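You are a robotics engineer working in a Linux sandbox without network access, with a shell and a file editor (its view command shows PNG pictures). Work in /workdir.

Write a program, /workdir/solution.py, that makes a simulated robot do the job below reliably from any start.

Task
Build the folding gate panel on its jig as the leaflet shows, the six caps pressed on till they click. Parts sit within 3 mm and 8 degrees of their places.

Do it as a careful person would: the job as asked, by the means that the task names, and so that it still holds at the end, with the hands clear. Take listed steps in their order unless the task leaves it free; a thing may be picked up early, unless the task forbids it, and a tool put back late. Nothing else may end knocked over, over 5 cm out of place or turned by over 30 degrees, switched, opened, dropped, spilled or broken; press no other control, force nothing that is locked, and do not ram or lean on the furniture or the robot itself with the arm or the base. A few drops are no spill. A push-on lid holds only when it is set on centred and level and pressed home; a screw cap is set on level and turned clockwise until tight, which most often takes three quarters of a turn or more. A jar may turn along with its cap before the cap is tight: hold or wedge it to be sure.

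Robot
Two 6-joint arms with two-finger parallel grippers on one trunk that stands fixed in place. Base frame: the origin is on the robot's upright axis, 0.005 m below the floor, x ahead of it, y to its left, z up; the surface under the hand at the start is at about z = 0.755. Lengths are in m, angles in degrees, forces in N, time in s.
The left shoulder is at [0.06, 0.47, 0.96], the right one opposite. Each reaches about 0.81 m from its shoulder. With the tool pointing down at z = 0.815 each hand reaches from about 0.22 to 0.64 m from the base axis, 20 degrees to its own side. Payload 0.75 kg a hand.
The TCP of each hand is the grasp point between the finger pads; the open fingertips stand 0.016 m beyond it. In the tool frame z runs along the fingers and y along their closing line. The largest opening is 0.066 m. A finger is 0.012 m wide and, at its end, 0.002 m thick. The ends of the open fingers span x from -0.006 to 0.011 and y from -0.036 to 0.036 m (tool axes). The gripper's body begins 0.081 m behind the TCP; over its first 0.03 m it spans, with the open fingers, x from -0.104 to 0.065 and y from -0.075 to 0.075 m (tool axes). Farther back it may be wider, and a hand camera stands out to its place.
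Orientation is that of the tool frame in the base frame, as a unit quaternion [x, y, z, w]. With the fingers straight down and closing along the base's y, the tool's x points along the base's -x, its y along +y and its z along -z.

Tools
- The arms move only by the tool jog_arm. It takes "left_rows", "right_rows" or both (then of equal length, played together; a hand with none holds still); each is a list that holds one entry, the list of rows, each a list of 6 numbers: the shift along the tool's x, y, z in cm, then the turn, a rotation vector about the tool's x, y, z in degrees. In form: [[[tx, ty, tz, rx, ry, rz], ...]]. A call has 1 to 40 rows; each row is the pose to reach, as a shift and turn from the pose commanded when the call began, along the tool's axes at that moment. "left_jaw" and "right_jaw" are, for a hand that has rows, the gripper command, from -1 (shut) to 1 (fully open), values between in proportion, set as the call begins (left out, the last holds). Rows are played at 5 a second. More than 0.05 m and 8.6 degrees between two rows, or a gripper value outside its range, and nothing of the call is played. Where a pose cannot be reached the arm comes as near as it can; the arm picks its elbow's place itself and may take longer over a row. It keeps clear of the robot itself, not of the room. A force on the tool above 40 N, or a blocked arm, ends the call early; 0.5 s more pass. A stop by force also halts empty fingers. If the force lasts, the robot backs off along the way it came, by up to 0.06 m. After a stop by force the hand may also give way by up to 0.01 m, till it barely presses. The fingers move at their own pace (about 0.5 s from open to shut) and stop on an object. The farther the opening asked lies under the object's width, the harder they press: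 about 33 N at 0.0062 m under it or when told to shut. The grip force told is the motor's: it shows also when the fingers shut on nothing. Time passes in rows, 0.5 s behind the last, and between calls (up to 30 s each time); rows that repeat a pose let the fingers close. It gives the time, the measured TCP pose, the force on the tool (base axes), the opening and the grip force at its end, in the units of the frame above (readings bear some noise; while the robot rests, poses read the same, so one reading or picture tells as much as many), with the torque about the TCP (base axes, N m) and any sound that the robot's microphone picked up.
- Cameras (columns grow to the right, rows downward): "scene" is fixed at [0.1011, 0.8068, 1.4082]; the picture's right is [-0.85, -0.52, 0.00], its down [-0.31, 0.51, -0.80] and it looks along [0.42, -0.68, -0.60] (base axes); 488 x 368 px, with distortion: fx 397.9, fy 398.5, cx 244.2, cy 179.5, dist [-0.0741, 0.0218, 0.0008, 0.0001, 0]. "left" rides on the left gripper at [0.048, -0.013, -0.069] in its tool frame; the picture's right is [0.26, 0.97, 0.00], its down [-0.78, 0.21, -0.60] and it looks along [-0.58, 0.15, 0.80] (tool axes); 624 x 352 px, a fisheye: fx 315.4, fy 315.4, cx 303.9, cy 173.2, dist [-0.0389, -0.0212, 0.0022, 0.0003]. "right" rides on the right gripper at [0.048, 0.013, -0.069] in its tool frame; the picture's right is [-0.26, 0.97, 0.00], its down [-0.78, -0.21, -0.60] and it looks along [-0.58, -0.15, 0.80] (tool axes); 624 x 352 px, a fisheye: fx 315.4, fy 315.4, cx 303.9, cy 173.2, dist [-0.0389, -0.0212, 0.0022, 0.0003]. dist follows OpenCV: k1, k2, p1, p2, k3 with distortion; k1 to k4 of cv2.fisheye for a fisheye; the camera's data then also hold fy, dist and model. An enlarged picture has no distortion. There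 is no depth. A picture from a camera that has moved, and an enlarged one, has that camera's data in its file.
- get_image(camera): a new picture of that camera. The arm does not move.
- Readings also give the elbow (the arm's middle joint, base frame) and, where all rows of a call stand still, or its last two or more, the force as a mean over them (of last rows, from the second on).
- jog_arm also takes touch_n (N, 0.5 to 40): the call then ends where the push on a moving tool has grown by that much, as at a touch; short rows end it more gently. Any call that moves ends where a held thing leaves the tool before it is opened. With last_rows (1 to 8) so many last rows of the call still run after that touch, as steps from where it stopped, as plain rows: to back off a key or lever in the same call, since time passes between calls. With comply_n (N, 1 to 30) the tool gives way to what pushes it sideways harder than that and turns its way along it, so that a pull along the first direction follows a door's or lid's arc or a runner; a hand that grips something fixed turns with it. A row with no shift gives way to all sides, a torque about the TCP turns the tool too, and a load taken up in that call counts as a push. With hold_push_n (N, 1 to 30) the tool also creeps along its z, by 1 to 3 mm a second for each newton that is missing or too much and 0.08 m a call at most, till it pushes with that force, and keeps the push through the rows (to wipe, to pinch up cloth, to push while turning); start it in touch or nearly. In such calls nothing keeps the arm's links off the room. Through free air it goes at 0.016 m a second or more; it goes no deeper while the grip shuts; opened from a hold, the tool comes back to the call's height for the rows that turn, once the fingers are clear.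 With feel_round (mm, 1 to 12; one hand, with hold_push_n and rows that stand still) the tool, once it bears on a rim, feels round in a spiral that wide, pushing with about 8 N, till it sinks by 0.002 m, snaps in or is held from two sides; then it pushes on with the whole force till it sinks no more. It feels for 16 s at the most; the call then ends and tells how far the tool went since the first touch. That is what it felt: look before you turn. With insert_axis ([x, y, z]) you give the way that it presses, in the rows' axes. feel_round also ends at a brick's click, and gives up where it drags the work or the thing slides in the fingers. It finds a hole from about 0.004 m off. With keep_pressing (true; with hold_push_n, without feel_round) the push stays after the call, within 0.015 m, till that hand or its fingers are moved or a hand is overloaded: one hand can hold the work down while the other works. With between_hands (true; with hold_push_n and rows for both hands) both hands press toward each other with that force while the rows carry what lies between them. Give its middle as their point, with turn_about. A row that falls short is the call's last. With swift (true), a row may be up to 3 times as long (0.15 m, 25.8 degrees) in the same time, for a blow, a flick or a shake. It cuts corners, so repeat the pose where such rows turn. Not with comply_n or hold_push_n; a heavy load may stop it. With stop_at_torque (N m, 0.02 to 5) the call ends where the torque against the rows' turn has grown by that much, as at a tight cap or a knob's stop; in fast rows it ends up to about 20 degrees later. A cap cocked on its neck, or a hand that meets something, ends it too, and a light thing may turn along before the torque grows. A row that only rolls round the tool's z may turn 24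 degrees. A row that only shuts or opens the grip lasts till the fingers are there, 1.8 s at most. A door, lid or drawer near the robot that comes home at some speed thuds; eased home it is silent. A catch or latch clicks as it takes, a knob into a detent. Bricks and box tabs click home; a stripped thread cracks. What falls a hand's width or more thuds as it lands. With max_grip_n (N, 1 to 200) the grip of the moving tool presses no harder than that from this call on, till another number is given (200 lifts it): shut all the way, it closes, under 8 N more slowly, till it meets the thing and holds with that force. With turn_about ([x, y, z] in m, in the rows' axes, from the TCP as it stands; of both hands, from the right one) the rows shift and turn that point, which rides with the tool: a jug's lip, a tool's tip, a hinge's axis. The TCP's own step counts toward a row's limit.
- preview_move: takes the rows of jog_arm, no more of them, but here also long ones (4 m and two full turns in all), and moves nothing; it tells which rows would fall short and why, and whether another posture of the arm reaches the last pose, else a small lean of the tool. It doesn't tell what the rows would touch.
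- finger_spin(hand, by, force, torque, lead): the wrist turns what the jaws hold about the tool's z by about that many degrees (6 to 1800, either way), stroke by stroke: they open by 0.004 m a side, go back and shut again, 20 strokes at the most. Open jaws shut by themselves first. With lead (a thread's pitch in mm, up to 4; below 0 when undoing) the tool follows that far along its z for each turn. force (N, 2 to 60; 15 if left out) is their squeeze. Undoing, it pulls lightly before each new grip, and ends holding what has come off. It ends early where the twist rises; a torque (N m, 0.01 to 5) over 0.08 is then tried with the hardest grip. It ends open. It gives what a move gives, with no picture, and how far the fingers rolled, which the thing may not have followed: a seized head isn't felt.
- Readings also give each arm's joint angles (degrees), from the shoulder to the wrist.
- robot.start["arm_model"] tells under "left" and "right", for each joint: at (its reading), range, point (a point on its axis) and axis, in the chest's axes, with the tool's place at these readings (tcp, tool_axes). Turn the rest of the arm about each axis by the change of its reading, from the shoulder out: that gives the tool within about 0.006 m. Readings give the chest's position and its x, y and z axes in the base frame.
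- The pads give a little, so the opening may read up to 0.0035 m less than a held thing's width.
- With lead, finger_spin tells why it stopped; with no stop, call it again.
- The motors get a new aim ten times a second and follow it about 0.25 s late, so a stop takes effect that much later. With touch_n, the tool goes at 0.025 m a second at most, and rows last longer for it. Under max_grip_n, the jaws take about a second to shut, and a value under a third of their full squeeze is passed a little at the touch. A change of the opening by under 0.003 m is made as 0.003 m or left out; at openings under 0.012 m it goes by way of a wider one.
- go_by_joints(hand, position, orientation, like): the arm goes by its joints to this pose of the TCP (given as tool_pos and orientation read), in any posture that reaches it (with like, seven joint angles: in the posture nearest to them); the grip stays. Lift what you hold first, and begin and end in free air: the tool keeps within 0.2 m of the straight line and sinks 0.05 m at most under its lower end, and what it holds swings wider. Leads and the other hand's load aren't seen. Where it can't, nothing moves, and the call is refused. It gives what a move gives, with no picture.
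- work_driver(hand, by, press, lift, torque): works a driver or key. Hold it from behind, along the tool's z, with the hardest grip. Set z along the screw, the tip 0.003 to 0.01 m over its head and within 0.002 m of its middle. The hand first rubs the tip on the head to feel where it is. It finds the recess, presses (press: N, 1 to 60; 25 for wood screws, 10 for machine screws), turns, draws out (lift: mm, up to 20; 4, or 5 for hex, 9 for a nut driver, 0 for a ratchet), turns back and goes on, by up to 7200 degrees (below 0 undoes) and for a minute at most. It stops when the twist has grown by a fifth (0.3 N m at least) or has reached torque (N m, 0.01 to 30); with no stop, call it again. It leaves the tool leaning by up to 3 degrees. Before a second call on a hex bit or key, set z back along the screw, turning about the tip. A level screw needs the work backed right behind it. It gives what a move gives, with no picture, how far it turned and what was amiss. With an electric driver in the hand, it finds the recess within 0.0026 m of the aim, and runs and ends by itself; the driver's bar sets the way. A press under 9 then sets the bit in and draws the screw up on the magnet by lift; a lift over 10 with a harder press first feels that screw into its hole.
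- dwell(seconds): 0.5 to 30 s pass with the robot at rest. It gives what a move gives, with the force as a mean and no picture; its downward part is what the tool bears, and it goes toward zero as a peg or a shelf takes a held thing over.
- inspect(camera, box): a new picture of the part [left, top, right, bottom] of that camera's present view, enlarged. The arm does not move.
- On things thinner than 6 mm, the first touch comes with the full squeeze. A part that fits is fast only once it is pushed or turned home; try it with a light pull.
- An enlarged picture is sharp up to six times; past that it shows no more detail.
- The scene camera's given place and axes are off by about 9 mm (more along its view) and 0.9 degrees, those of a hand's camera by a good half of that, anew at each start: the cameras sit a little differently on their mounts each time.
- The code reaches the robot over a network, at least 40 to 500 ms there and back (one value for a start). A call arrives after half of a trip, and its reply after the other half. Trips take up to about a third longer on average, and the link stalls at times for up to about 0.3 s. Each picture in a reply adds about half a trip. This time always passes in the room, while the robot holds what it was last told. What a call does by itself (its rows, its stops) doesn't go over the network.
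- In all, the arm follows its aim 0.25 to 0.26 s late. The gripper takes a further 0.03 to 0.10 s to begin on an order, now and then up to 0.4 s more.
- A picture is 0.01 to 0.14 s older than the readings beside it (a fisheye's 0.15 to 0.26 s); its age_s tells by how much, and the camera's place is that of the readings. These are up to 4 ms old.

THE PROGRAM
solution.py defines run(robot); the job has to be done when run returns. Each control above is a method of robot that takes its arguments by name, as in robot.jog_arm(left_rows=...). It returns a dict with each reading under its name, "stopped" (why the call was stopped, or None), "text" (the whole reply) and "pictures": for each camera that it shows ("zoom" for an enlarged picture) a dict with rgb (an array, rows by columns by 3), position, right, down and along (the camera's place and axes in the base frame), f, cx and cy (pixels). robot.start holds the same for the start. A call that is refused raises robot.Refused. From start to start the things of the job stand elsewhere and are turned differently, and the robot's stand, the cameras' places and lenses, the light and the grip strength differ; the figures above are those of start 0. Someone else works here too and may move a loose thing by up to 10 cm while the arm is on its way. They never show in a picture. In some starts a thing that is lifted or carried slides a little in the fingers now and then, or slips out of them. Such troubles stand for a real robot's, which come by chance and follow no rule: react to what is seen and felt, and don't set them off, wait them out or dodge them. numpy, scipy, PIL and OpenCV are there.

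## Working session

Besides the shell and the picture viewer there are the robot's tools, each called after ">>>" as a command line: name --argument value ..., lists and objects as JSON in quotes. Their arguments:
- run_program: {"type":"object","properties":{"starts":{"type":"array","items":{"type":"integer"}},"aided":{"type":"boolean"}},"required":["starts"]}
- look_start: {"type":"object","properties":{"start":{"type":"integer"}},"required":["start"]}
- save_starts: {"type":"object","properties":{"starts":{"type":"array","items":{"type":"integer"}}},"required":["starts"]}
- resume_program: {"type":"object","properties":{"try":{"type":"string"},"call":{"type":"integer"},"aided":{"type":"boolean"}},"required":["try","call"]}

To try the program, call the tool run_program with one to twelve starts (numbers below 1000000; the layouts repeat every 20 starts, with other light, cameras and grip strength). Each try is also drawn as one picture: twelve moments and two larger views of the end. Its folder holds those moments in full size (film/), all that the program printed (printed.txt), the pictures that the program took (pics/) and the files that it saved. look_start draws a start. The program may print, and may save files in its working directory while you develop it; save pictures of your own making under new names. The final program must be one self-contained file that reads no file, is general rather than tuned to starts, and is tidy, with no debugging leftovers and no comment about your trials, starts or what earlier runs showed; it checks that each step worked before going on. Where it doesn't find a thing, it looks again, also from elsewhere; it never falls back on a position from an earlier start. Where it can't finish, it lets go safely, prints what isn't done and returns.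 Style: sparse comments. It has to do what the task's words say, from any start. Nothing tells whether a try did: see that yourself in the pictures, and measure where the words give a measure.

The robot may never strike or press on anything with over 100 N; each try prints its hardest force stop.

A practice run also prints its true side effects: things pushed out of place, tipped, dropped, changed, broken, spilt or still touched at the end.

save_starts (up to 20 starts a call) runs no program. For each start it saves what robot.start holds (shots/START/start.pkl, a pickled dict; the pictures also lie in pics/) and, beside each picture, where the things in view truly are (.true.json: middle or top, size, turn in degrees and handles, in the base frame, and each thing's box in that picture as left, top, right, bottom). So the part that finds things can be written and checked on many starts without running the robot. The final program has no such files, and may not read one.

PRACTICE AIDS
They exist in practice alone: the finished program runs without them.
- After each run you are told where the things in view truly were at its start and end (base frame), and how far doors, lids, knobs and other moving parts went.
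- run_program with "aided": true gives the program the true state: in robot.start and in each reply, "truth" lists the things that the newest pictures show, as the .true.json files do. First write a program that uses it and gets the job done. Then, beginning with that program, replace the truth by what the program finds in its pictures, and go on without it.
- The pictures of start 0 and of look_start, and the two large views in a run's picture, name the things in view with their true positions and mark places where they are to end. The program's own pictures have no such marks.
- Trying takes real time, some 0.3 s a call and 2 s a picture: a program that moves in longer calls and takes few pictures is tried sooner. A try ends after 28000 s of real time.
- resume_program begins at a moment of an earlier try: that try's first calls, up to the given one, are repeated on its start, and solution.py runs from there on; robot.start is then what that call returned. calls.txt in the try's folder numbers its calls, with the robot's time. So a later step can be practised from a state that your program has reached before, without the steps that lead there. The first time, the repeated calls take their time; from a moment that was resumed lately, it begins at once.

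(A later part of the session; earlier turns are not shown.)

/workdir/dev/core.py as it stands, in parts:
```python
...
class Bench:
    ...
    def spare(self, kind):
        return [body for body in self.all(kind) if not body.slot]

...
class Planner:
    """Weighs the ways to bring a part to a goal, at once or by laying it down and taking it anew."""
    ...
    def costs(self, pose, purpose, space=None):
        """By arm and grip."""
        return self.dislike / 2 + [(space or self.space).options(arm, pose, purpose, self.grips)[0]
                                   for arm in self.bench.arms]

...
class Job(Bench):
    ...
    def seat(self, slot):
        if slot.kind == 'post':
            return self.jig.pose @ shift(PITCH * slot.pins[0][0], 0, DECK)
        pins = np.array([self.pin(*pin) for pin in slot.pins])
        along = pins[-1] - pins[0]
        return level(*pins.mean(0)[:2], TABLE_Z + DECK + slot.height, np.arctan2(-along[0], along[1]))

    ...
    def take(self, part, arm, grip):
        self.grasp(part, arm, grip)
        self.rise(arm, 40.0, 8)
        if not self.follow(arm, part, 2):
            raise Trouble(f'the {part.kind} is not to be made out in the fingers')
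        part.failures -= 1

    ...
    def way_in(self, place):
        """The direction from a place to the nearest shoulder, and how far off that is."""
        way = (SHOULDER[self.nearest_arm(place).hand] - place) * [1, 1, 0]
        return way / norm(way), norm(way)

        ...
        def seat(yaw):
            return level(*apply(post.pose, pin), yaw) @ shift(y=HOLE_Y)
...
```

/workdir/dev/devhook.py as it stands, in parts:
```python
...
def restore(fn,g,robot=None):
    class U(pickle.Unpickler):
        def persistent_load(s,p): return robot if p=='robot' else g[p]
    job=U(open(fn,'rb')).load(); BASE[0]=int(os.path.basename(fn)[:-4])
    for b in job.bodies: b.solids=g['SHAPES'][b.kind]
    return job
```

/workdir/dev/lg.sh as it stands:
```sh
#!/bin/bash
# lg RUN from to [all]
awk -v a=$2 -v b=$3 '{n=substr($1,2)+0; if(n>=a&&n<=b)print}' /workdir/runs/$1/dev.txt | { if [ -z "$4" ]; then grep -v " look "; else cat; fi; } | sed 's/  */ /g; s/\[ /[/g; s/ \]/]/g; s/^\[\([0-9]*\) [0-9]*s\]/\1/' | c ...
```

>>> run_program --starts '[20000,20001,20002,20003,20004,20005,20006,20007,20008,20009,20014,20019]' --aided true

```text
start 20000: the program ran to its end; ended at 1379 s after 868 calls; force stops 0; side effects: none; picture: runs/035_start20000/film.png
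truly, at the start (base frame, m): gate jig middle [0.495, 0.057, 0.767], turned 5.0 degrees; gate post middle [0.518, 0.382, 0.783], turned -62.0 degrees; gate post middle [0.495, 0.425, 0.783], turned -62.0 degrees; gate post middle [0.472, 0.467, 0.783], turned -62.0 degrees; riveted slat middle [0.558, -0.192, 0.782], turned -82.0 degrees; plain slat middle [0.553, -0.152, 0.779], turned -82.0 degrees; riveted slat middle [0.569, -0.273, 0.782], turned -82.0 degrees; plain slat middle [0.564, -0.233, 0.779], turned -82.0 degrees; brass spacer middle [0.467, 0.287, 0.778], turned -62.0 degrees; brass spacer middle [0.52, 0.315, 0.778], turned -62.0 degrees; brass spacer middle [0.573, 0.344, 0.778], turned -62.0 degrees; brass spacer middle [0.626, 0.372, 0.778], turned -62.0 degrees; press cap middle [0.463, -0.354, 0.774], turned 174.0 degrees; press cap middle [0.514, -0.337, 0.774], turned 8.0 degrees; press cap middle [0.548, -0.319, 0.774], turned 51.0 degrees; press cap middle [0.587, -0.315, 0.774], turned -26.0 degrees
truly, at the end (base frame, m): gate jig middle [0.495, 0.057, 0.767], turned 5.0 degrees; gate post middle [0.371, 0.046, 0.786], turned -175.0 degrees; gate post middle [0.495, 0.056, 0.786], turned 5.0 degrees; gate post middle [0.62, 0.068, 0.786], turned 5.0 degrees; riveted slat middle [0.558, 0.062, 0.789], turned -31.0 degrees; plain slat middle [0.557, 0.062, 0.79], turned -139.0 degrees; riveted slat middle [0.433, 0.051, 0.789], turned -31.0 degrees; plain slat middle [0.432, 0.051, 0.79], turned -139.0 degrees; brass spacer middle [0.378, -0.039, 0.79], turned -110.0 degrees; press cap middle [0.612, 0.152, 0.799], turned -106.0 degrees; press cap middle [0.378, -0.039, 0.799], turned 57.0 degrees; press cap middle [0.487, 0.141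, 0.799], turned 111.0 degrees; press cap middle [0.627, -0.017, 0.799], turned -24.0 degrees; press cap middle [0.363, 0.13, 0.799], turned 27.0 degrees; press cap middle [0.502, -0.028, 0.799], turned 48.0 degrees; gate post board middle [0.511, 0.396, 0.768], turned -62.0 degrees
Trying again: the post slipped out.
The panel is built and all six caps have clicked.
real 2008 s cpu 87 s

start 20001: the program ran to its end; ended at 1267 s after 805 calls; force stops 0; side effects: none; picture: runs/035_start20001/film.png
truly, at the start (base frame, m): gate jig middle [0.45, -0.649, 0.755], turned -146.0 degrees; gate post middle [0.732, -0.482, 0.771], turned -133.0 degrees; gate post middle [0.764, -0.447, 0.771], turned -133.0 degrees; gate post middle [0.797, -0.412, 0.771], turned -133.0 degrees; riveted slat middle [0.292, -0.852, 0.77], turned -137.0 degrees; plain slat middle [0.322, -0.825, 0.767], turned -137.0 degrees; riveted slat middle [0.232, -0.908, 0.77], turned -137.0 degrees; plain slat middle [0.262, -0.88, 0.767], turned -137.0 degrees; brass spacer middle [0.625, -0.465, 0.766], turned -133.0 degrees; brass spacer middle [0.669, -0.506, 0.766], turned -133.0 degrees; brass spacer middle [0.713, -0.547, 0.766], turned -133.0 degrees; brass spacer middle [0.757, -0.587, 0.766], turned -133.0 degrees; press cap middle [0.137, -0.809, 0.751], turned -103.0 degrees; press cap middle [0.109, -0.827, 0.751], turned -49.0 degrees; press cap middle [0.195, -0.918, 0.762], turned -177.0 degrees; press cap middle [0.205, -0.961, 0.762], turned -47.0 degrees
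truly, at the end (base frame, m): gate jig middle [0.45, -0.649, 0.755], turned -146.0 degrees; gate post middle [0.555, -0.58, 0.774], turned -146.0 degrees; gate post middle [0.451, -0.649, 0.774], turned -146.0 degrees; gate post middle [0.347, -0.719, 0.774], turned 34.0 degrees; riveted slat middle [0.398, -0.684, 0.777], turned -2.0 degrees; plain slat middle [0.399, -0.684, 0.778], turned -110.0 degrees; riveted slat middle [0.503, -0.615, 0.777], turned -2.0 degrees; plain slat middle [0.503, -0.615, 0.778], turned 70.0 degrees; brass spacer middle [0.3, -0.649, 0.774], turned 154.0 degrees; press cap middle [0.508, -0.509, 0.787], turned -112.0 degrees; press cap middle [0.602, -0.651, 0.787], turned 81.0 degrees; press cap middle [0.394, -0.79, 0.787], turned -128.0 degrees; press cap middle [0.498, -0.72, 0.787], turned 13.0 degrees; press cap middle [0.403, -0.579, 0.787], turned 34.0 degrees; press cap middle [0.299, -0.649, 0.787], turned 23.0 degrees
Trying again: the post is not where it should be.
Trying again: the post does not lie as it should.
Trying again: the post slipped out.
The panel is built and all six caps have clicked.
real 2060 s cpu 75 s

start 20002: the program ran to its end; ended at 1657 s after 942 calls; force stops 0; side effects: none; picture: runs/035_start20002/film.png
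truly, at the start (base frame, m): gate jig middle [0.493, -0.083, 0.765], turned 168.0 degrees; gate post middle [0.536, 0.216, 0.781], turned -97.0 degrees; gate post middle [0.542, 0.263, 0.781], turned -97.0 degrees; gate post middle [0.548, 0.311, 0.781], turned -97.0 degrees; riveted slat middle [0.464, -0.348, 0.78], turned -105.0 degrees; plain slat middle [0.475, -0.309, 0.777], turned -105.0 degrees; riveted slat middle [0.442, -0.427, 0.78], turned -105.0 degrees; plain slat middle [0.453, -0.388, 0.777], turned -105.0 degrees; brass spacer middle [0.44, 0.167, 0.776], turned -97.0 degrees; brass spacer middle [0.499, 0.16, 0.776], turned -97.0 degrees; brass spacer middle [0.559, 0.152, 0.776], turned -97.0 degrees; brass spacer middle [0.618, 0.145, 0.776], turned -97.0 degrees; press cap middle [0.326, -0.453, 0.772], turned -15.0 degrees; press cap middle [0.367, -0.45, 0.772], turned -75.0 degrees; press cap middle [0.407, -0.475, 0.772], turned -15.0 degrees; press cap middle [0.448, -0.487, 0.772], turned -15.0 degrees
truly, at the end (base frame, m): gate jig middle [0.493, -0.083, 0.765], turned 168.0 degrees; gate post middle [0.372, -0.055, 0.784], turned 167.0 degrees; gate post middle [0.493, -0.083, 0.784], turned 167.0 degrees; gate post middle [0.616, -0.109, 0.784], turned 168.0 degrees; riveted slat middle [0.433, -0.069, 0.787], turned 131.0 degrees; plain slat middle [0.433, -0.069, 0.788], turned -156.0 degrees; riveted slat middle [0.554, -0.096, 0.787], turned 132.0 degrees; plain slat middle [0.554, -0.096, 0.788], turned -156.0 degrees; brass spacer middle [0.597, -0.192, 0.784], turned -107.0 degrees; brass spacer middle [0.634, -0.026, 0.788], turned -89.0 degrees; brass spacer middle [0.353, -0.138, 0.788], turned -139.0 degrees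; press cap middle [0.634, -0.026, 0.797], turned -105.0 degrees; press cap middle [0.598, -0.192, 0.797], turned -138.0 degrees; press cap middle [0.353, -0.138, 0.797], turned -5.0 degrees; press cap middle [0.512, 0.0, 0.797], turned -15.0 degrees; press cap middle [0.39, 0.028, 0.797], turned -144.0 degrees
Trying again: the post slipped out.
Trying again: the post is not where it should be.
The panel is built and all six caps have clicked.
real 2523 s cpu 122 s

start 20003: the program ran to its end; ended at 1844 s after 928 calls; force stops 0; side effects: none; picture: runs/035_start20003/film.png
truly, at the start (base frame, m): gate jig middle [0.533, 0.007, 0.759], turned -84.0 degrees; gate post middle [0.475, 0.312, 0.775], turned -102.0 degrees; gate post middle [0.485, 0.359, 0.775], turned -102.0 degrees; gate post middle [0.494, 0.406, 0.775], turned -102.0 degrees; riveted slat middle [0.538, -0.243, 0.775], turned -84.0 degrees; plain slat middle [0.534, -0.202, 0.772], turned -84.0 degrees; riveted slat middle [0.546, -0.324, 0.775], turned -84.0 degrees; plain slat middle [0.542, -0.283, 0.772], turned -84.0 degrees; brass spacer middle [0.375, 0.272, 0.771], turned -102.0 degrees; brass spacer middle [0.434, 0.259, 0.771], turned -102.0 degrees; brass spacer middle [0.492, 0.247, 0.771], turned -102.0 degrees; brass spacer middle [0.551, 0.235, 0.771], turned -102.0 degrees; press cap middle [0.408, -0.349, 0.756], turned -27.0 degrees; press cap middle [0.437, -0.384, 0.767], turned 80.0 degrees; press cap middle [0.543, -0.357, 0.767], turned 113.0 degrees; press cap middle [0.578, -0.361, 0.767], turned -170.0 degrees
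truly, at the end (base frame, m): gate jig middle [0.533, 0.007, 0.759], turned -84.0 degrees; gate post middle [0.533, 0.008, 0.778], turned -84.0 degrees; gate post middle [0.545, -0.118, 0.778], turned -84.0 degrees; gate post middle [0.521, 0.132, 0.778], turned 96.0 degrees; riveted slat middle [0.527, 0.07, 0.782], turned 59.0 degrees; plain slat middle [0.527, 0.07, 0.783], turned -48.0 degrees; riveted slat middle [0.539, -0.054, 0.782], turned 59.0 degrees; plain slat middle [0.539, -0.055, 0.783], turned -48.0 degrees; brass spacer middle [0.46, -0.126, 0.779], turned -52.0 degrees; brass spacer middle [0.605, 0.14, 0.779], turned -48.0 degrees; brass spacer middle [0.436, 0.123, 0.783], turned -122.0 degrees; press cap middle [0.605, 0.14, 0.792], turned -67.0 degrees; press cap middle [0.436, 0.123, 0.792], turned -180.0 degrees; press cap middle [0.629, -0.109, 0.792], turned 169.0 degrees; press cap middle [0.618, 0.016, 0.792], turned -129.0 degrees; press cap middle [0.46, -0.126, 0.792], turned 25.0 degrees
The panel is built and all six caps have clicked.
real 2752 s cpu 111 s

start 20004: the program ran to its end; ended at 1124 s after 696 calls; force stops 0; side effects: none; picture: runs/035_start20004/film.png
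truly, at the start (base frame, m): gate jig middle [0.449, -0.693, 0.77], turned 136.0 degrees; gate post middle [0.724, -0.542, 0.786], turned -162.0 degrees; gate post middle [0.77, -0.527, 0.786], turned -162.0 degrees; gate post middle [0.815, -0.512, 0.786], turned -162.0 degrees; riveted slat middle [0.268, -0.843, 0.785], turned -144.0 degrees; plain slat middle [0.301, -0.819, 0.782], turned -144.0 degrees; riveted slat middle [0.202, -0.891, 0.785], turned -144.0 degrees; plain slat middle [0.235, -0.867, 0.782], turned -144.0 degrees; brass spacer middle [0.639, -0.475, 0.781], turned -162.0 degrees; brass spacer middle [0.658, -0.532, 0.781], turned -162.0 degrees; brass spacer middle [0.676, -0.589, 0.781], turned -162.0 degrees; brass spacer middle [0.695, -0.646, 0.781], turned -162.0 degrees; press cap middle [0.091, -0.849, 0.777], turned 0.0 degrees; press cap middle [0.12, -0.873, 0.777], turned -54.0 degrees; press cap middle [0.129, -0.915, 0.777], turned -98.0 degrees; press cap middle [0.169, -0.941, 0.777], turned -54.0 degrees
truly, at the end (base frame, m): gate jig middle [0.449, -0.693, 0.77], turned 136.0 degrees; gate post middle [0.538, -0.78, 0.789], turned -44.0 degrees; gate post middle [0.449, -0.693, 0.789], turned -44.0 degrees; gate post middle [0.359, -0.606, 0.789], turned -44.0 degrees; riveted slat middle [0.493, -0.737, 0.792], turned 99.0 degrees; plain slat middle [0.493, -0.737, 0.793], turned -8.0 degrees; riveted slat middle [0.404, -0.649, 0.792], turned -80.0 degrees; plain slat middle [0.404, -0.65, 0.793], turned 172.0 degrees; brass spacer middle [0.419, -0.545, 0.789], turned 159.0 degrees; brass spacer middle [0.597, -0.719, 0.793], turned 177.0 degrees; brass spacer middle [0.3, -0.667, 0.793], turned 117.0 degrees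; press cap middle [0.508, -0.632, 0.802], turned 12.0 degrees; press cap middle [0.597, -0.719, 0.802], turned 35.0 degrees; press cap middle [0.479, -0.842, 0.802], turned -29.0 degrees; press cap middle [0.3, -0.667, 0.802], turned -54.0 degrees; press cap middle [0.389, -0.754, 0.802], turned 73.0 degrees
The panel is built and all six caps have clicked.
real 1752 s cpu 85 s

start 20005: the program ran to its end; ended at 1249 s after 762 calls; force stops 0; side effects: none; picture: runs/035_start20005/film.png
truly, at the start (base frame, m): gate jig middle [0.436, 0.0, 0.764], turned -20.0 degrees; gate post middle [0.438, 0.298, 0.78], turned -87.0 degrees; gate post middle [0.435, 0.346, 0.78], turned -87.0 degrees; gate post middle [0.433, 0.394, 0.78], turned -87.0 degrees; riveted slat middle [0.447, -0.249, 0.78], turned -88.0 degrees; plain slat middle [0.445, -0.208, 0.777], turned -88.0 degrees; riveted slat middle [0.45, -0.331, 0.78], turned -88.0 degrees; plain slat middle [0.449, -0.29, 0.777], turned -88.0 degrees; brass spacer middle [0.352, 0.233, 0.776], turned -87.0 degrees; brass spacer middle [0.412, 0.236, 0.776], turned -87.0 degrees; brass spacer middle [0.472, 0.24, 0.776], turned -87.0 degrees; brass spacer middle [0.532, 0.243, 0.776], turned -87.0 degrees; press cap middle [0.358, -0.403, 0.772], turned 63.0 degrees; press cap middle [0.389, -0.389, 0.772], turned 2.0 degrees; press cap middle [0.313, -0.383, 0.761], turned 138.0 degrees; press cap middle [0.473, -0.386, 0.772], turned 2.0 degrees
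truly, at the end (base frame, m): gate jig middle [0.436, 0.0, 0.764], turned -20.0 degrees; gate post middle [0.319, 0.042, 0.783], turned -20.0 degrees; gate post middle [0.436, 0.0, 0.783], turned -20.0 degrees; gate post middle [0.553, -0.043, 0.783], turned -20.0 degrees; riveted slat middle [0.378, 0.021, 0.787], turned 124.0 degrees; plain slat middle [0.495, -0.022, 0.788], turned 16.0 degrees; riveted slat middle [0.495, -0.022, 0.787], turned 124.0 degrees; plain slat middle [0.378, 0.021, 0.788], turned -163.0 degrees; brass spacer middle [0.347, 0.122, 0.784], turned -103.0 degrees; brass spacer middle [0.525, -0.123, 0.784], turned -110.0 degrees; press cap middle [0.29, -0.038, 0.797], turned 63.0 degrees; press cap middle [0.464, 0.08, 0.797], turned -44.0 degrees; press cap middle [0.407, -0.08, 0.797], turned 108.0 degrees; press cap middle [0.582, 0.037, 0.797], turned 72.0 degrees; press cap middle [0.347, 0.122, 0.797], turned -129.0 degrees; press cap middle [0.525, -0.123, 0.797], turned 33.0 degrees
The panel is built and all six caps have clicked.
real 2044 s cpu 73 s

start 20006: the program ran to its end; ended at 1955 s after 1002 calls; force stops 0; side effects: none; picture: runs/035_start20006/film.png
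truly, at the start (base frame, m): gate jig middle [0.523, 0.059, 0.766], turned -80.0 degrees; gate post middle [0.485, 0.393, 0.782], turned -105.0 degrees; gate post middle [0.498, 0.439, 0.782], turned -105.0 degrees; gate post middle [0.51, 0.486, 0.782], turned -105.0 degrees; riveted slat middle [0.547, -0.175, 0.782], turned -83.0 degrees; plain slat middle [0.542, -0.135, 0.779], turned -83.0 degrees; riveted slat middle [0.557, -0.257, 0.782], turned -83.0 degrees; plain slat middle [0.552, -0.216, 0.779], turned -83.0 degrees; brass spacer middle [0.383, 0.358, 0.778], turned -105.0 degrees; brass spacer middle [0.441, 0.342, 0.778], turned -105.0 degrees; brass spacer middle [0.499, 0.327, 0.778], turned -105.0 degrees; brass spacer middle [0.557, 0.312, 0.778], turned -105.0 degrees; press cap middle [0.46, -0.325, 0.774], turned 7.0 degrees; press cap middle [0.502, -0.32, 0.774], turned 7.0 degrees; press cap middle [0.543, -0.315, 0.774], turned 7.0 degrees; press cap middle [0.585, -0.31, 0.774], turned 7.0 degrees
truly, at the end (base frame, m): gate jig middle [0.523, 0.059, 0.766], turned -80.0 degrees; gate post middle [0.544, -0.064, 0.785], turned 100.0 degrees; gate post middle [0.522, 0.059, 0.785], turned 100.0 degrees; gate post middle [0.501, 0.182, 0.785], turned 100.0 degrees; riveted slat middle [0.512, 0.121, 0.789], turned 63.0 degrees; plain slat middle [0.512, 0.12, 0.79], turned -44.0 degrees; riveted slat middle [0.533, -0.002, 0.789], turned 63.0 degrees; plain slat middle [0.534, -0.002, 0.79], turned -44.0 degrees; brass spacer middle [0.46, -0.078, 0.786], turned -46.0 degrees; brass spacer middle [0.584, 0.197, 0.786], turned 171.0 degrees; brass spacer middle [0.628, -0.049, 0.79], turned -73.0 degrees; press cap middle [0.461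, -0.078, 0.799], turned 8.0 degrees; press cap middle [0.417, 0.168, 0.799], turned 96.0 degrees; press cap middle [0.628, -0.049, 0.799], turned -6.0 degrees; press cap middle [0.584, 0.197, 0.799], turned 57.0 degrees; press cap middle [0.606, 0.074, 0.799], turned 144.0 degrees
Trying again: the post slipped out.
Trying again: the riveted slat slipped out.
Trying again: the cap is not where it should be.
The panel is built and all six caps have clicked.
real 2841 s cpu 135 s

start 20007: the program ran to its end; ended at 1298 s after 734 calls; force stops 0; side effects: none; picture: runs/035_start20007/film.png
truly, at the start (base frame, m): gate jig middle [0.667, -0.487, 0.77], turned -124.0 degrees; gate post middle [0.814, -0.217, 0.786], turned -118.0 degrees; gate post middle [0.836, -0.175, 0.786], turned -118.0 degrees; gate post middle [0.859, -0.133, 0.786], turned -118.0 degrees; riveted slat middle [0.511, -0.682, 0.786], turned -124.0 degrees; plain slat middle [0.534, -0.648, 0.783], turned -124.0 degrees; riveted slat middle [0.465, -0.749, 0.786], turned -124.0 degrees; plain slat middle [0.488, -0.715, 0.783], turned -124.0 degrees; brass spacer middle [0.706, -0.228, 0.782], turned -118.0 degrees; brass spacer middle [0.759, -0.256, 0.782], turned -118.0 degrees; brass spacer middle [0.812, -0.285, 0.782], turned -118.0 degrees; brass spacer middle [0.865, -0.313, 0.782], turned -118.0 degrees; press cap middle [0.347, -0.737, 0.777], turned -34.0 degrees; press cap middle [0.376, -0.636, 0.766], turned 85.0 degrees; press cap middle [0.394, -0.752, 0.777], turned -171.0 degrees; press cap middle [0.44, -0.813, 0.777], turned -14.0 degrees
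truly, at the end (base frame, m): gate jig middle [0.668, -0.487, 0.77], turned -124.0 degrees; gate post middle [0.738, -0.383, 0.789], turned -124.0 degrees; gate post middle [0.668, -0.487, 0.789], turned -124.0 degrees; gate post middle [0.597, -0.59, 0.789], turned -124.0 degrees; riveted slat middle [0.508, -0.68, 0.786], turned -125.0 degrees; plain slat middle [0.666, -0.369, 0.79], turned -57.0 degrees; riveted slat middle [0.466, -0.75, 0.786], turned -124.0 degrees; plain slat middle [0.488, -0.716, 0.783], turned -124.0 degrees; brass spacer middle [0.526, -0.541, 0.79], turned -175.0 degrees; brass spacer middle [0.758, -0.262, 0.782], turned -122.0 degrees; brass spacer middle [0.809, -0.293, 0.782], turned -122.0 degrees; brass spacer middle [0.859, -0.325, 0.782], turned -122.0 degrees; press cap middle [0.347, -0.737, 0.777], turned -34.0 degrees; press cap middle [0.376, -0.636, 0.766], turned 85.0 degrees; press cap middle [0.394, -0.752, 0.777], turned -171.0 degrees
Trying again: the riveted slat slipped out.
Trying again: the post does not lie as it should.
Trying again: the right arm cannot reach there.
Trying again: the tray cannot be moved.
Trying again: the right arm cannot reach there.
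Trying again: no arm can bring a spacer to its place.
Giving up: a spacer could not be fitted.
Not fitted: 2 x riveted slat, 2 x plain slat, 3 x spacer, 6 x cap
real 1571 s cpu 58 s

start 20008: the program ran to its end; ended at 1683 s after 887 calls; force stops 0; side effects: none; picture: runs/035_start20008/film.png
truly, at the start (base frame, m): gate jig middle [0.512, 0.008, 0.768], turned -87.0 degrees; gate post middle [0.44, 0.324, 0.784], turned -89.0 degrees; gate post middle [0.439, 0.372, 0.784], turned -89.0 degrees; gate post middle [0.438, 0.42, 0.784], turned -89.0 degrees; riveted slat middle [0.505, -0.241, 0.783], turned -87.0 degrees; plain slat middle [0.503, -0.2, 0.78], turned -87.0 degrees; riveted slat middle [0.509, -0.323, 0.783], turned -87.0 degrees; plain slat middle [0.507, -0.282, 0.78], turned -87.0 degrees; brass spacer middle [0.351, 0.262, 0.779], turned -89.0 degrees; brass spacer middle [0.411, 0.263, 0.779], turned -89.0 degrees; brass spacer middle [0.471, 0.265, 0.779], turned -89.0 degrees; brass spacer middle [0.531, 0.266, 0.779], turned -89.0 degrees; press cap middle [0.415, -0.359, 0.775], turned -164.0 degrees; press cap middle [0.449, -0.382, 0.775], turned 3.0 degrees; press cap middle [0.375, -0.395, 0.765], turned -88.0 degrees; press cap middle [0.526, -0.365, 0.775], turned -125.0 degrees
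truly, at the end (base frame, m): gate jig middle [0.512, 0.008, 0.768], turned -87.0 degrees; gate post middle [0.505, 0.133, 0.787], turned 93.0 degrees; gate post middle [0.512, 0.009, 0.787], turned 93.0 degrees; gate post middle [0.518, -0.117, 0.787], turned -87.0 degrees; riveted slat middle [0.508, 0.071, 0.79], turned 57.0 degrees; plain slat middle [0.508, 0.071, 0.791], turned -51.0 degrees; riveted slat middle [0.515, -0.054, 0.79], turned -123.0 degrees; plain slat middle [0.515, -0.054, 0.791], turned -50.0 degrees; brass spacer middle [0.433, -0.121, 0.787], turned -38.0 degrees; brass spacer middle [0.59, 0.137, 0.787], turned -9.0 degrees; brass spacer middle [0.42, 0.129, 0.791], turned -112.0 degrees; press cap middle [0.603, -0.113, 0.8], turned 136.0 degrees; press cap middle [0.42, 0.129, 0.8], turned 112.0 degrees; press cap middle [0.433, -0.121, 0.8], turned -106.0 degrees; press cap middle [0.59, 0.137, 0.8], turned -5.0 degrees; press cap middle [0.597, 0.013, 0.8], turned 23.0 degrees
Trying again: the cap lies another way round.
The panel is built and all six caps have clicked.
real 2576 s cpu 111 s

start 20009: the program ran to its end; ended at 1346 s after 788 calls; force stops 0; side effects: none; picture: runs/035_start20009/film.png
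truly, at the start (base frame, m): gate jig middle [0.448, -0.036, 0.767], turned -91.0 degrees; gate post middle [0.399, 0.268, 0.783], turned -103.0 degrees; gate post middle [0.409, 0.315, 0.783], turned -103.0 degrees; gate post middle [0.419, 0.362, 0.783], turned -103.0 degrees; riveted slat middle [0.423, -0.285, 0.783], turned -91.0 degrees; plain slat middle [0.424, -0.244, 0.78], turned -91.0 degrees; riveted slat middle [0.421, -0.367, 0.783], turned -91.0 degrees; plain slat middle [0.422, -0.326, 0.78], turned -91.0 degrees; brass spacer middle [0.298, 0.229, 0.779], turned -103.0 degrees; brass spacer middle [0.356, 0.216, 0.779], turned -103.0 degrees; brass spacer middle [0.415, 0.203, 0.779], turned -103.0 degrees; brass spacer middle [0.473, 0.19, 0.779], turned -103.0 degrees; press cap middle [0.315, -0.421, 0.775], turned -1.0 degrees; press cap middle [0.287, -0.275, 0.764], turned -99.0 degrees; press cap middle [0.399, -0.422, 0.775], turned -1.0 degrees; press cap middle [0.441, -0.423, 0.775], turned -1.0 degrees
truly, at the end (base frame, m): gate jig middle [0.448, -0.036, 0.767], turned -91.0 degrees; gate post middle [0.45, 0.088, 0.786], turned -91.0 degrees; gate post middle [0.448, -0.037, 0.786], turned 89.0 degrees; gate post middle [0.445, -0.161, 0.786], turned -91.0 degrees; riveted slat middle [0.446, -0.099, 0.79], turned 53.0 degrees; plain slat middle [0.447, -0.099, 0.791], turned 125.0 degrees; riveted slat middle [0.449, 0.026, 0.79], turned -127.0 degrees; plain slat middle [0.449, 0.026, 0.791], turned 125.0 degrees; brass spacer middle [0.53, -0.163, 0.791], turned -102.0 degrees; brass spacer middle [0.36, -0.16, 0.787], turned -64.0 degrees; brass spacer middle [0.365, 0.09, 0.791], turned -173.0 degrees; press cap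 middle [0.363, -0.035, 0.8], turned -11.0 degrees; press cap middle [0.36, -0.16, 0.8], turned -120.0 degrees; press cap middle [0.365, 0.09, 0.8], turned -31.0 degrees; press cap middle [0.53, -0.163, 0.8], turned -2.0 degrees; press cap middle [0.535, 0.087, 0.8], turned 97.0 degrees
Trying again: the post slipped out.
The panel is built and all six caps have clicked.
real 2076 s cpu 89 s

start 20014: the program ran to its end; ended at 1418 s after 773 calls; force stops 0; side effects: none; picture: runs/035_start20014/film.png
truly, at the start (base frame, m): gate jig middle [0.427, -0.041, 0.763], turned -93.0 degrees; gate post middle [0.405, 0.255, 0.779], turned -79.0 degrees; gate post middle [0.395, 0.302, 0.779], turned -79.0 degrees; gate post middle [0.386, 0.349, 0.779], turned -79.0 degrees; riveted slat middle [0.38, -0.296, 0.779], turned -87.0 degrees; plain slat middle [0.378, -0.255, 0.776], turned -87.0 degrees; riveted slat middle [0.385, -0.378, 0.779], turned -87.0 degrees; plain slat middle [0.383, -0.337, 0.776], turned -87.0 degrees; brass spacer middle [0.328, 0.179, 0.775], turned -79.0 degrees; brass spacer middle [0.387, 0.191, 0.775], turned -79.0 degrees; brass spacer middle [0.446, 0.202, 0.775], turned -79.0 degrees; brass spacer middle [0.505, 0.214, 0.775], turned -79.0 degrees; press cap middle [0.283, -0.44, 0.771], turned 3.0 degrees; press cap middle [0.317, -0.432, 0.771], turned 62.0 degrees; press cap middle [0.366, -0.435, 0.771], turned 3.0 degrees; press cap middle [0.408, -0.433, 0.771], turned 3.0 degrees
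truly, at the end (base frame, m): gate jig middle [0.427, -0.041, 0.763], turned -93.0 degrees; gate post middle [0.427, -0.042, 0.782], turned -93.0 degrees; gate post middle [0.433, 0.083, 0.782], turned -93.0 degrees; gate post middle [0.42, -0.166, 0.782], turned 87.0 degrees; riveted slat middle [0.423, -0.104, 0.786], turned -129.0 degrees; plain slat middle [0.424, -0.104, 0.787], turned 123.0 degrees; riveted slat middle [0.43, 0.021, 0.786], turned -129.0 degrees; plain slat middle [0.43, 0.02, 0.787], turned 124.0 degrees; brass spacer middle [0.505, -0.171, 0.787], turned -138.0 degrees; brass spacer middle [0.335, -0.162, 0.783], turned -35.0 degrees; brass spacer middle [0.518, 0.079, 0.783], turned -60.0 degrees; press cap middle [0.335, -0.162, 0.796], turned -28.0 degrees; press cap middle [0.342, -0.037, 0.796], turned 2.0 degrees; press cap middle [0.505, -0.171, 0.796], turned -38.0 degrees; press cap middle [0.348, 0.087, 0.796], turned -7.0 degrees; press cap middle [0.518, 0.079, 0.796], turned 98.0 degrees
Trying again: the post slipped out.
The panel is built and all six caps have clicked.
real 2199 s cpu 91 s

start 20019: the program ran to its end; ended at 1641 s after 828 calls; force stops 0; side effects: none; picture: runs/035_start20019/film.png
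truly, at the start (base frame, m): gate jig middle [0.453, 0.021, 0.763], turned -85.0 degrees; gate post middle [0.414, 0.303, 0.779], turned -74.0 degrees; gate post middle [0.401, 0.35, 0.779], turned -74.0 degrees; gate post middle [0.388, 0.396, 0.779], turned -74.0 degrees; riveted slat middle [0.454, -0.229, 0.778], turned -85.0 degrees; plain slat middle [0.451, -0.188, 0.775], turned -85.0 degrees; riveted slat middle [0.461, -0.31, 0.778], turned -85.0 degrees; plain slat middle [0.458, -0.269, 0.775], turned -85.0 degrees; brass spacer middle [0.343, 0.221, 0.774], turned -74.0 degrees; brass spacer middle [0.401, 0.237, 0.774], turned -74.0 degrees; brass spacer middle [0.459, 0.254, 0.774], turned -74.0 degrees; brass spacer middle [0.516, 0.27, 0.774], turned -74.0 degrees; press cap middle [0.519, -0.37, 0.77], turned -85.0 degrees; press cap middle [0.323, -0.323, 0.759], turned 24.0 degrees; press cap middle [0.445, -0.368, 0.77], turned 5.0 degrees; press cap middle [0.487, -0.364, 0.77], turned 5.0 degrees
truly, at the end (base frame, m): gate jig middle [0.453, 0.021, 0.763], turned -85.0 degrees; gate post middle [0.443, 0.146, 0.782], turned -85.0 degrees; gate post middle [0.453, 0.021, 0.782], turned 95.0 degrees; gate post middle [0.464, -0.103, 0.782], turned -85.0 degrees; riveted slat middle [0.459, -0.041, 0.785], turned 59.0 degrees; plain slat middle [0.447, 0.084, 0.786], turned -49.0 degrees; riveted slat middle [0.448, 0.084, 0.785], turned -121.0 degrees; plain slat middle [0.458, -0.041, 0.786], turned 131.0 degrees; brass spacer middle [0.549, -0.096, 0.786], turned 115.0 degrees; brass spacer middle [0.379, -0.11, 0.782], turned -43.0 degrees; brass spacer middle [0.527, 0.153, 0.782], turned -64.0 degrees; brass spacer middle [0.358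, 0.139, 0.786], turned -117.0 degrees; press cap middle [0.537, 0.029, 0.795], turned -7.0 degrees; press cap middle [0.368, 0.014, 0.795], turned -34.0 degrees; press cap middle [0.548, -0.096, 0.795], turned -15.0 degrees; press cap middle [0.528, 0.153, 0.795], turned 73.0 degrees
Trying again: the post slipped out.
The panel is built and all six caps have clicked.
real 2555 s cpu 100 s
```

```bash
cd /workdir; dev/lg.sh 035_start20007 0 9999 | grep "PLAN\|TROUBLE\|DONE\|DRAG" | uniq -f1 | head -40
```

```text
24 PLAN riveted slat right tilt 20 off -9 cost 7.15 
37 TROUBLE the riveted slat slipped out
47 PLAN riveted slat right tilt 27 off 15 cost 7.07 
108 PLAN post right tilt 40 off -57 cost 11.0 
162 TROUBLE the post does not lie as it should
162 PLAN post right tilt 45 off -21 cost 2.78 
202 DONE post ((1, 0),)
202 PLAN plain slat right tilt 45 off -9 cost 8.41 
265 PLAN post right tilt 45 off -33 cost 9.39 
296 DONE post ((0, 0),)
296 PLAN plain slat right tilt 45 off -21 cost 9.0 
381 TROUBLE the right arm cannot reach there
395 PLAN plain slat right tilt 40 off -21 cost 3.57 
455 PLAN post right tilt 45 off -33 cost 10.18 
491 DONE post ((-1, 0),)
491 TROUBLE the tray cannot be moved
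491 PLAN spacer right tilt 35 off 4 cost 7.59 
526 DONE spacer ((-1, 1),)
526 PLAN shift 33.78 [-2.7 -34.96 -0.28] peg [75. -90. 15.25]
536 TROUBLE the right arm cannot reach there
539 PLAN shift 34.52 [-2.7 -34.96 -0.28] peg [75. -90. 15.25]
549 DRAG [2.66 -2.48 -1.14] 11.5
550 DRAG [2.05 -1.85 -0.71] 11.5
559 PLAN shift 17.57 [6.41 -35.2 -0.2] peg [75. -90. 15.25]
575 DRAG [4.43 -6.38 -0.39] 11.5
576 DRAG [1.35 -2.42 -0.55] 11.5
591 PLAN shift 1.71 [6.41 -35.2 -0.2] peg [75. -90. 15.25]
600 TROUBLE the right arm cannot reach there
603 PLAN shift 1.88 [17.98 -32.79 -0.08] peg [75. -90. 15.25]
613 DRAG [5.34 -8.04 -0.27] 11.5
614 DRAG [-1.79 2.11 0.21] 11.5
629 TROUBLE no arm can bring a spacer to its place
689 PLAN shift 0.41 [-20.61 31.21 0.08] peg [75. -90. 15.25]
698 DRAG [-7.5 13.69 -0.59] 11.5
699 DRAG [-0.01 2.71 0.41] 11.5
703 PLAN shift 1.39 [-13.27 33.23 0.2] peg [75. -90. 15.25]
713 DRAG [-4.37 11.23 0.71] 11.5
714 DRAG [-1.63 3.54 0.87] 11.1
718 PLAN shift 1.55 [-6.9 34.38 0.28] peg [75. -90. 15.25]
727 DRAG [-3.41 12.68 0.44] 11.5
```

View /workdir/runs/035_start20007/film.png

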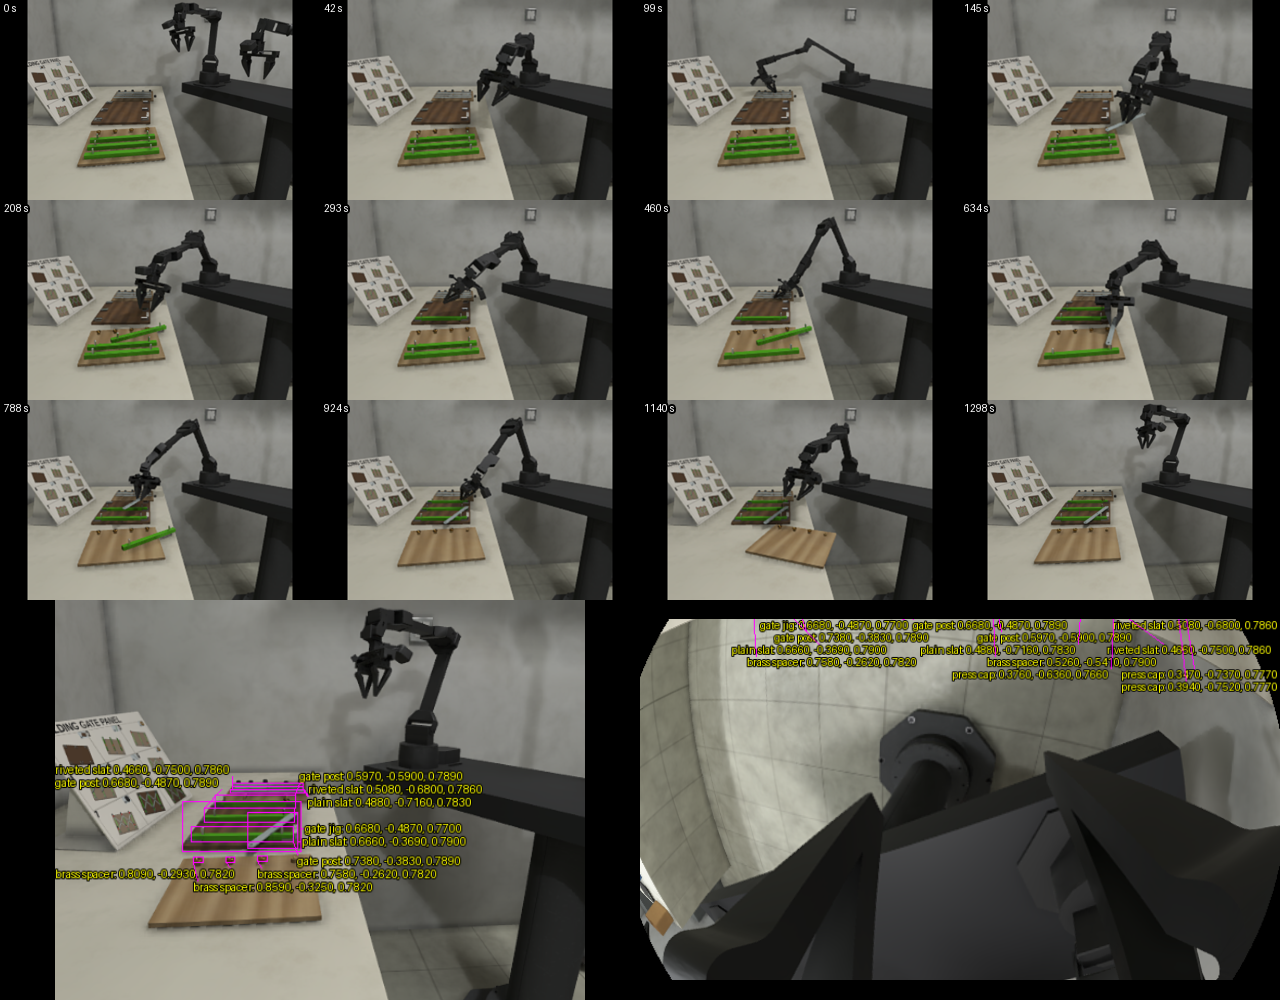

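```bash
cd /workdir && cat > /tmp/q.py <<'E'
import sys; sys.path.insert(0,'/workdir/dev')
from plansim import *
import core,glob
j=DEV.restore('/workdir/runs/035_start20007/cp/629.pkl',vars(core))
b=j.spare('spacer')[0]; P=Planner(j,b)
print([round(j.way_in(b.place)[1]) for b in j.spare('spacer')],P.take.min())
for s in j.steps[1]+j.steps[4]: print(s.pins,round(j.way_in(j.seat(s)[:3,3])[1]),P.costs(j.seat(s),'fit').min())
E
python /tmp/q.py; cat dev/offline.py | head -30; du -sh shots; df -h /workdir | tail -1
```

```text
[697, 682, 673] 6.653965124256581
((-1, 1),) 474 inf
((1, -1),) 754 inf
((-1, -1),) 630 0.08450777736089839
((1, 1),) 629 0.2394803800538051
import sys,json,glob,pickle; sys.path.insert(0,'/workdir/dev')
from core import *
def truth(s):
    T={}
    for f in glob.glob(f'/workdir/shots/{s}/pics/*.true.json'):
        d=json.load(open(f)); d=d if isinstance(d,list) else d.get('things',d)
        for t in d: T[(t['name'],tuple(np.round(t['centre'],3)))]=t
    return list(T.values())
class Fake:
    Refused=KeyError
    def __init__(s,n): s.start=pickle.load(open(f'/workdir/shots/{n}/start.pkl','rb'))
    def get_image(s,camera): return s.start
    def inspect(s,camera,box):
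        p=s.start['pictures'][camera];f={0:145.5,60:237,128:416}[box[0]]
        K=np.array([[p['f'],0,p['cx']-.5],[0,p['fy'],p['cy']-.5],[0,0,1]]);K2=np.array([[f,0,311.5],[0,f,311.5],[0,0,1]])
        m=cv2.fisheye.initUndistortRectifyMap(K,np.array(p['dist']),np.eye(3),K2,(624,624),cv2.CV_32FC1)
        return {'pictures':{'zoom':dict(rgb=cv2.remap(p['rgb'],*m,cv2.INTER_LINEAR),f=f,cx=312,cy=312)}}
if __name__=='__main__':
    Arm.set_jaw=lambda *a,**k:None; Bench.hover=lambda *a,**k:None; DEV.say=lambda *a:None
    for n in range(20):
        b=Bench(Fake(n));del DEV.EV[:];ok=[b.get_bearings(a) for a in b.arms[::-1]];T=truth(n);o=[]
        if b.jig:
            j=[t for t in T if 'jig' in t['name']][0];J=level(*np.multiply(j['centre'],1000),j['yaw']*DEG)
            M=min([J@spin('z',a)@inv(b.jig.pose) for a in(0,np.pi)],key=lambda T:abs(yaw_of(T)));o.append((J[:2,3]-b.jig.place[:2]).round())
            for t in b.all('tray'):
                P=[x for x in T if x['name'].endswith(t.kind[:4])];F=level(*np.mean([x['centre'] for x in P],0)*1000,P[0]['yaw']*DEG)
                D=inv(F)@M@t.pose;o+=[t.kind,D[:2,3].round(),round(wrap(yaw_of(D),np.pi)/DEG)]
        print(n,ok,*o,[max(e['all']) for _,k,e in DEV.EV if k=='try' and .4<max(e['all'])[0]<.8].__repr__().replace('np.float64',''))
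211M	shots
/dev/vda        252G   18G   65G  21% /
```

>>> save_starts --starts '[300,301,302,303,304,305,306,307,308,309,310,311,312,313,314,315,316,317,318,319]'

```text
shots/300: start.pkl, pics/000_scene.true.json, pics/000_right.true.json, pics/000_left.true.json
shots/301: start.pkl, pics/000_scene.true.json, pics/000_right.true.json, pics/000_left.true.json
shots/302: start.pkl, pics/000_scene.true.json, pics/000_right.true.json, pics/000_left.true.json
shots/303: start.pkl, pics/000_scene.true.json, pics/000_right.true.json, pics/000_left.true.json
shots/304: start.pkl, pics/000_scene.true.json, pics/000_right.true.json, pics/000_left.true.json
shots/305: start.pkl, pics/000_scene.true.json, pics/000_right.true.json, pics/000_left.true.json
shots/306: start.pkl, pics/000_scene.true.json, pics/000_right.true.json, pics/000_left.true.json
shots/307: start.pkl, pics/000_scene.true.json, pics/000_right.true.json, pics/000_left.true.json
shots/308: start.pkl, pics/000_scene.true.json, pics/000_right.true.json, pics/000_left.true.json
shots/309: start.pkl, pics/000_scene.true.json, pics/000_right.true.json, pics/000_left.true.json
shots/310: start.pkl, pics/000_scene.true.json, pics/000_right.true.json, pics/000_left.true.json
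shots/311: start.pkl, pics/000_scene.true.json, pics/000_right.true.json, pics/000_left.true.json
shots/312: start.pkl, pics/000_scene.true.json, pics/000_right.true.json, pics/000_left.true.json
shots/313: start.pkl, pics/000_scene.true.json, pics/000_right.true.json, pics/000_left.true.json
shots/314: start.pkl, pics/000_scene.true.json, pics/000_right.true.json, pics/000_left.true.json
shots/315: start.pkl, pics/000_scene.true.json, pics/000_right.true.json, pics/000_left.true.json
shots/316: start.pkl, pics/000_scene.true.json, pics/000_right.true.json, pics/000_left.true.json
shots/317: start.pkl, pics/000_scene.true.json, pics/000_right.true.json, pics/000_left.true.json
shots/318: start.pkl, pics/000_scene.true.json, pics/000_right.true.json, pics/000_left.true.json
shots/319: start.pkl, pics/000_scene.true.json, pics/000_right.true.json, pics/000_left.true.json
```

>>> save_starts --starts '[320,322,323,331,333,334,335,337,339,340,342,343,351,353,354,355,357,359,360,362]'

```text
shots/320: start.pkl, pics/000_scene.true.json, pics/000_right.true.json, pics/000_left.true.json
shots/322: start.pkl, pics/000_scene.true.json, pics/000_right.true.json, pics/000_left.true.json
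shots/323: start.pkl, pics/000_scene.true.json, pics/000_right.true.json, pics/000_left.true.json
shots/331: start.pkl, pics/000_scene.true.json, pics/000_right.true.json, pics/000_left.true.json
shots/333: start.pkl, pics/000_scene.true.json, pics/000_right.true.json, pics/000_left.true.json
shots/334: start.pkl, pics/000_scene.true.json, pics/000_right.true.json, pics/000_left.true.json
shots/335: start.pkl, pics/000_scene.true.json, pics/000_right.true.json, pics/000_left.true.json
shots/337: start.pkl, pics/000_scene.true.json, pics/000_right.true.json, pics/000_left.true.json
shots/339: start.pkl, pics/000_scene.true.json, pics/000_right.true.json, pics/000_left.true.json
shots/340: start.pkl, pics/000_scene.true.json, pics/000_right.true.json, pics/000_left.true.json
shots/342: start.pkl, pics/000_scene.true.json, pics/000_right.true.json, pics/000_left.true.json
shots/343: start.pkl, pics/000_scene.true.json, pics/000_right.true.json, pics/000_left.true.json
shots/351: start.pkl, pics/000_scene.true.json, pics/000_right.true.json, pics/000_left.true.json
shots/353: start.pkl, pics/000_scene.true.json, pics/000_right.true.json, pics/000_left.true.json
shots/354: start.pkl, pics/000_scene.true.json, pics/000_right.true.json, pics/000_left.true.json
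shots/355: start.pkl, pics/000_scene.true.json, pics/000_right.true.json, pics/000_left.true.json
shots/357: start.pkl, pics/000_scene.true.json, pics/000_right.true.json, pics/000_left.true.json
shots/359: start.pkl, pics/000_scene.true.json, pics/000_right.true.json, pics/000_left.true.json
shots/360: start.pkl, pics/000_scene.true.json, pics/000_right.true.json, pics/000_left.true.json
shots/362: start.pkl, pics/000_scene.true.json, pics/000_right.true.json, pics/000_left.true.json
```

>>> save_starts --starts '[363,371,373,374,375,377,379,380,382,383,391,393,394,395,397,399,400,402,403,411]'

```text
shots/363: start.pkl, pics/000_scene.true.json, pics/000_right.true.json, pics/000_left.true.json
shots/371: start.pkl, pics/000_scene.true.json, pics/000_right.true.json, pics/000_left.true.json
shots/373: start.pkl, pics/000_scene.true.json, pics/000_right.true.json, pics/000_left.true.json
shots/374: start.pkl, pics/000_scene.true.json, pics/000_right.true.json, pics/000_left.true.json
shots/375: start.pkl, pics/000_scene.true.json, pics/000_right.true.json, pics/000_left.true.json
shots/377: start.pkl, pics/000_scene.true.json, pics/000_right.true.json, pics/000_left.true.json
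shots/379: start.pkl, pics/000_scene.true.json, pics/000_right.true.json, pics/000_left.true.json
shots/380: start.pkl, pics/000_scene.true.json, pics/000_right.true.json, pics/000_left.true.json
shots/382: start.pkl, pics/000_scene.true.json, pics/000_right.true.json, pics/000_left.true.json
shots/383: start.pkl, pics/000_scene.true.json, pics/000_right.true.json, pics/000_left.true.json
shots/391: start.pkl, pics/000_scene.true.json, pics/000_right.true.json, pics/000_left.true.json
shots/393: start.pkl, pics/000_scene.true.json, pics/000_right.true.json, pics/000_left.true.json
shots/394: start.pkl, pics/000_scene.true.json, pics/000_right.true.json, pics/000_left.true.json
shots/395: start.pkl, pics/000_scene.true.json, pics/000_right.true.json, pics/000_left.true.json
shots/397: start.pkl, pics/000_scene.true.json, pics/000_right.true.json, pics/000_left.true.json
shots/399: start.pkl, pics/000_scene.true.json, pics/000_right.true.json, pics/000_left.true.json
shots/400: start.pkl, pics/000_scene.true.json, pics/000_right.true.json, pics/000_left.true.json
shots/402: start.pkl, pics/000_scene.true.json, pics/000_right.true.json, pics/000_left.true.json
shots/403: start.pkl, pics/000_scene.true.json, pics/000_right.true.json, pics/000_left.true.json
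shots/411: start.pkl, pics/000_scene.true.json, pics/000_right.true.json, pics/000_left.true.json
```

>>> save_starts --starts '[413,414,415,417,419,420,422,423,431,433,434,435,437,439,440,442,443,451,453,454]'

```text
shots/413: start.pkl, pics/000_scene.true.json, pics/000_right.true.json, pics/000_left.true.json
shots/414: start.pkl, pics/000_scene.true.json, pics/000_right.true.json, pics/000_left.true.json
shots/415: start.pkl, pics/000_scene.true.json, pics/000_right.true.json, pics/000_left.true.json
shots/417: start.pkl, pics/000_scene.true.json, pics/000_right.true.json, pics/000_left.true.json
shots/419: start.pkl, pics/000_scene.true.json, pics/000_right.true.json, pics/000_left.true.json
shots/420: start.pkl, pics/000_scene.true.json, pics/000_right.true.json, pics/000_left.true.json
shots/422: start.pkl, pics/000_scene.true.json, pics/000_right.true.json, pics/000_left.true.json
shots/423: start.pkl, pics/000_scene.true.json, pics/000_right.true.json, pics/000_left.true.json
shots/431: start.pkl, pics/000_scene.true.json, pics/000_right.true.json, pics/000_left.true.json
shots/433: start.pkl, pics/000_scene.true.json, pics/000_right.true.json, pics/000_left.true.json
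shots/434: start.pkl, pics/000_scene.true.json, pics/000_right.true.json, pics/000_left.true.json
shots/435: start.pkl, pics/000_scene.true.json, pics/000_right.true.json, pics/000_left.true.json
shots/437: start.pkl, pics/000_scene.true.json, pics/000_right.true.json, pics/000_left.true.json
shots/439: start.pkl, pics/000_scene.true.json, pics/000_right.true.json, pics/000_left.true.json
shots/440: start.pkl, pics/000_scene.true.json, pics/000_right.true.json, pics/000_left.true.json
shots/442: start.pkl, pics/000_scene.true.json, pics/000_right.true.json, pics/000_left.true.json
shots/443: start.pkl, pics/000_scene.true.json, pics/000_right.true.json, pics/000_left.true.json
shots/451: start.pkl, pics/000_scene.true.json, pics/000_right.true.json, pics/000_left.true.json
shots/453: start.pkl, pics/000_scene.true.json, pics/000_right.true.json, pics/000_left.true.json
shots/454: start.pkl, pics/000_scene.true.json, pics/000_right.true.json, pics/000_left.true.json
```

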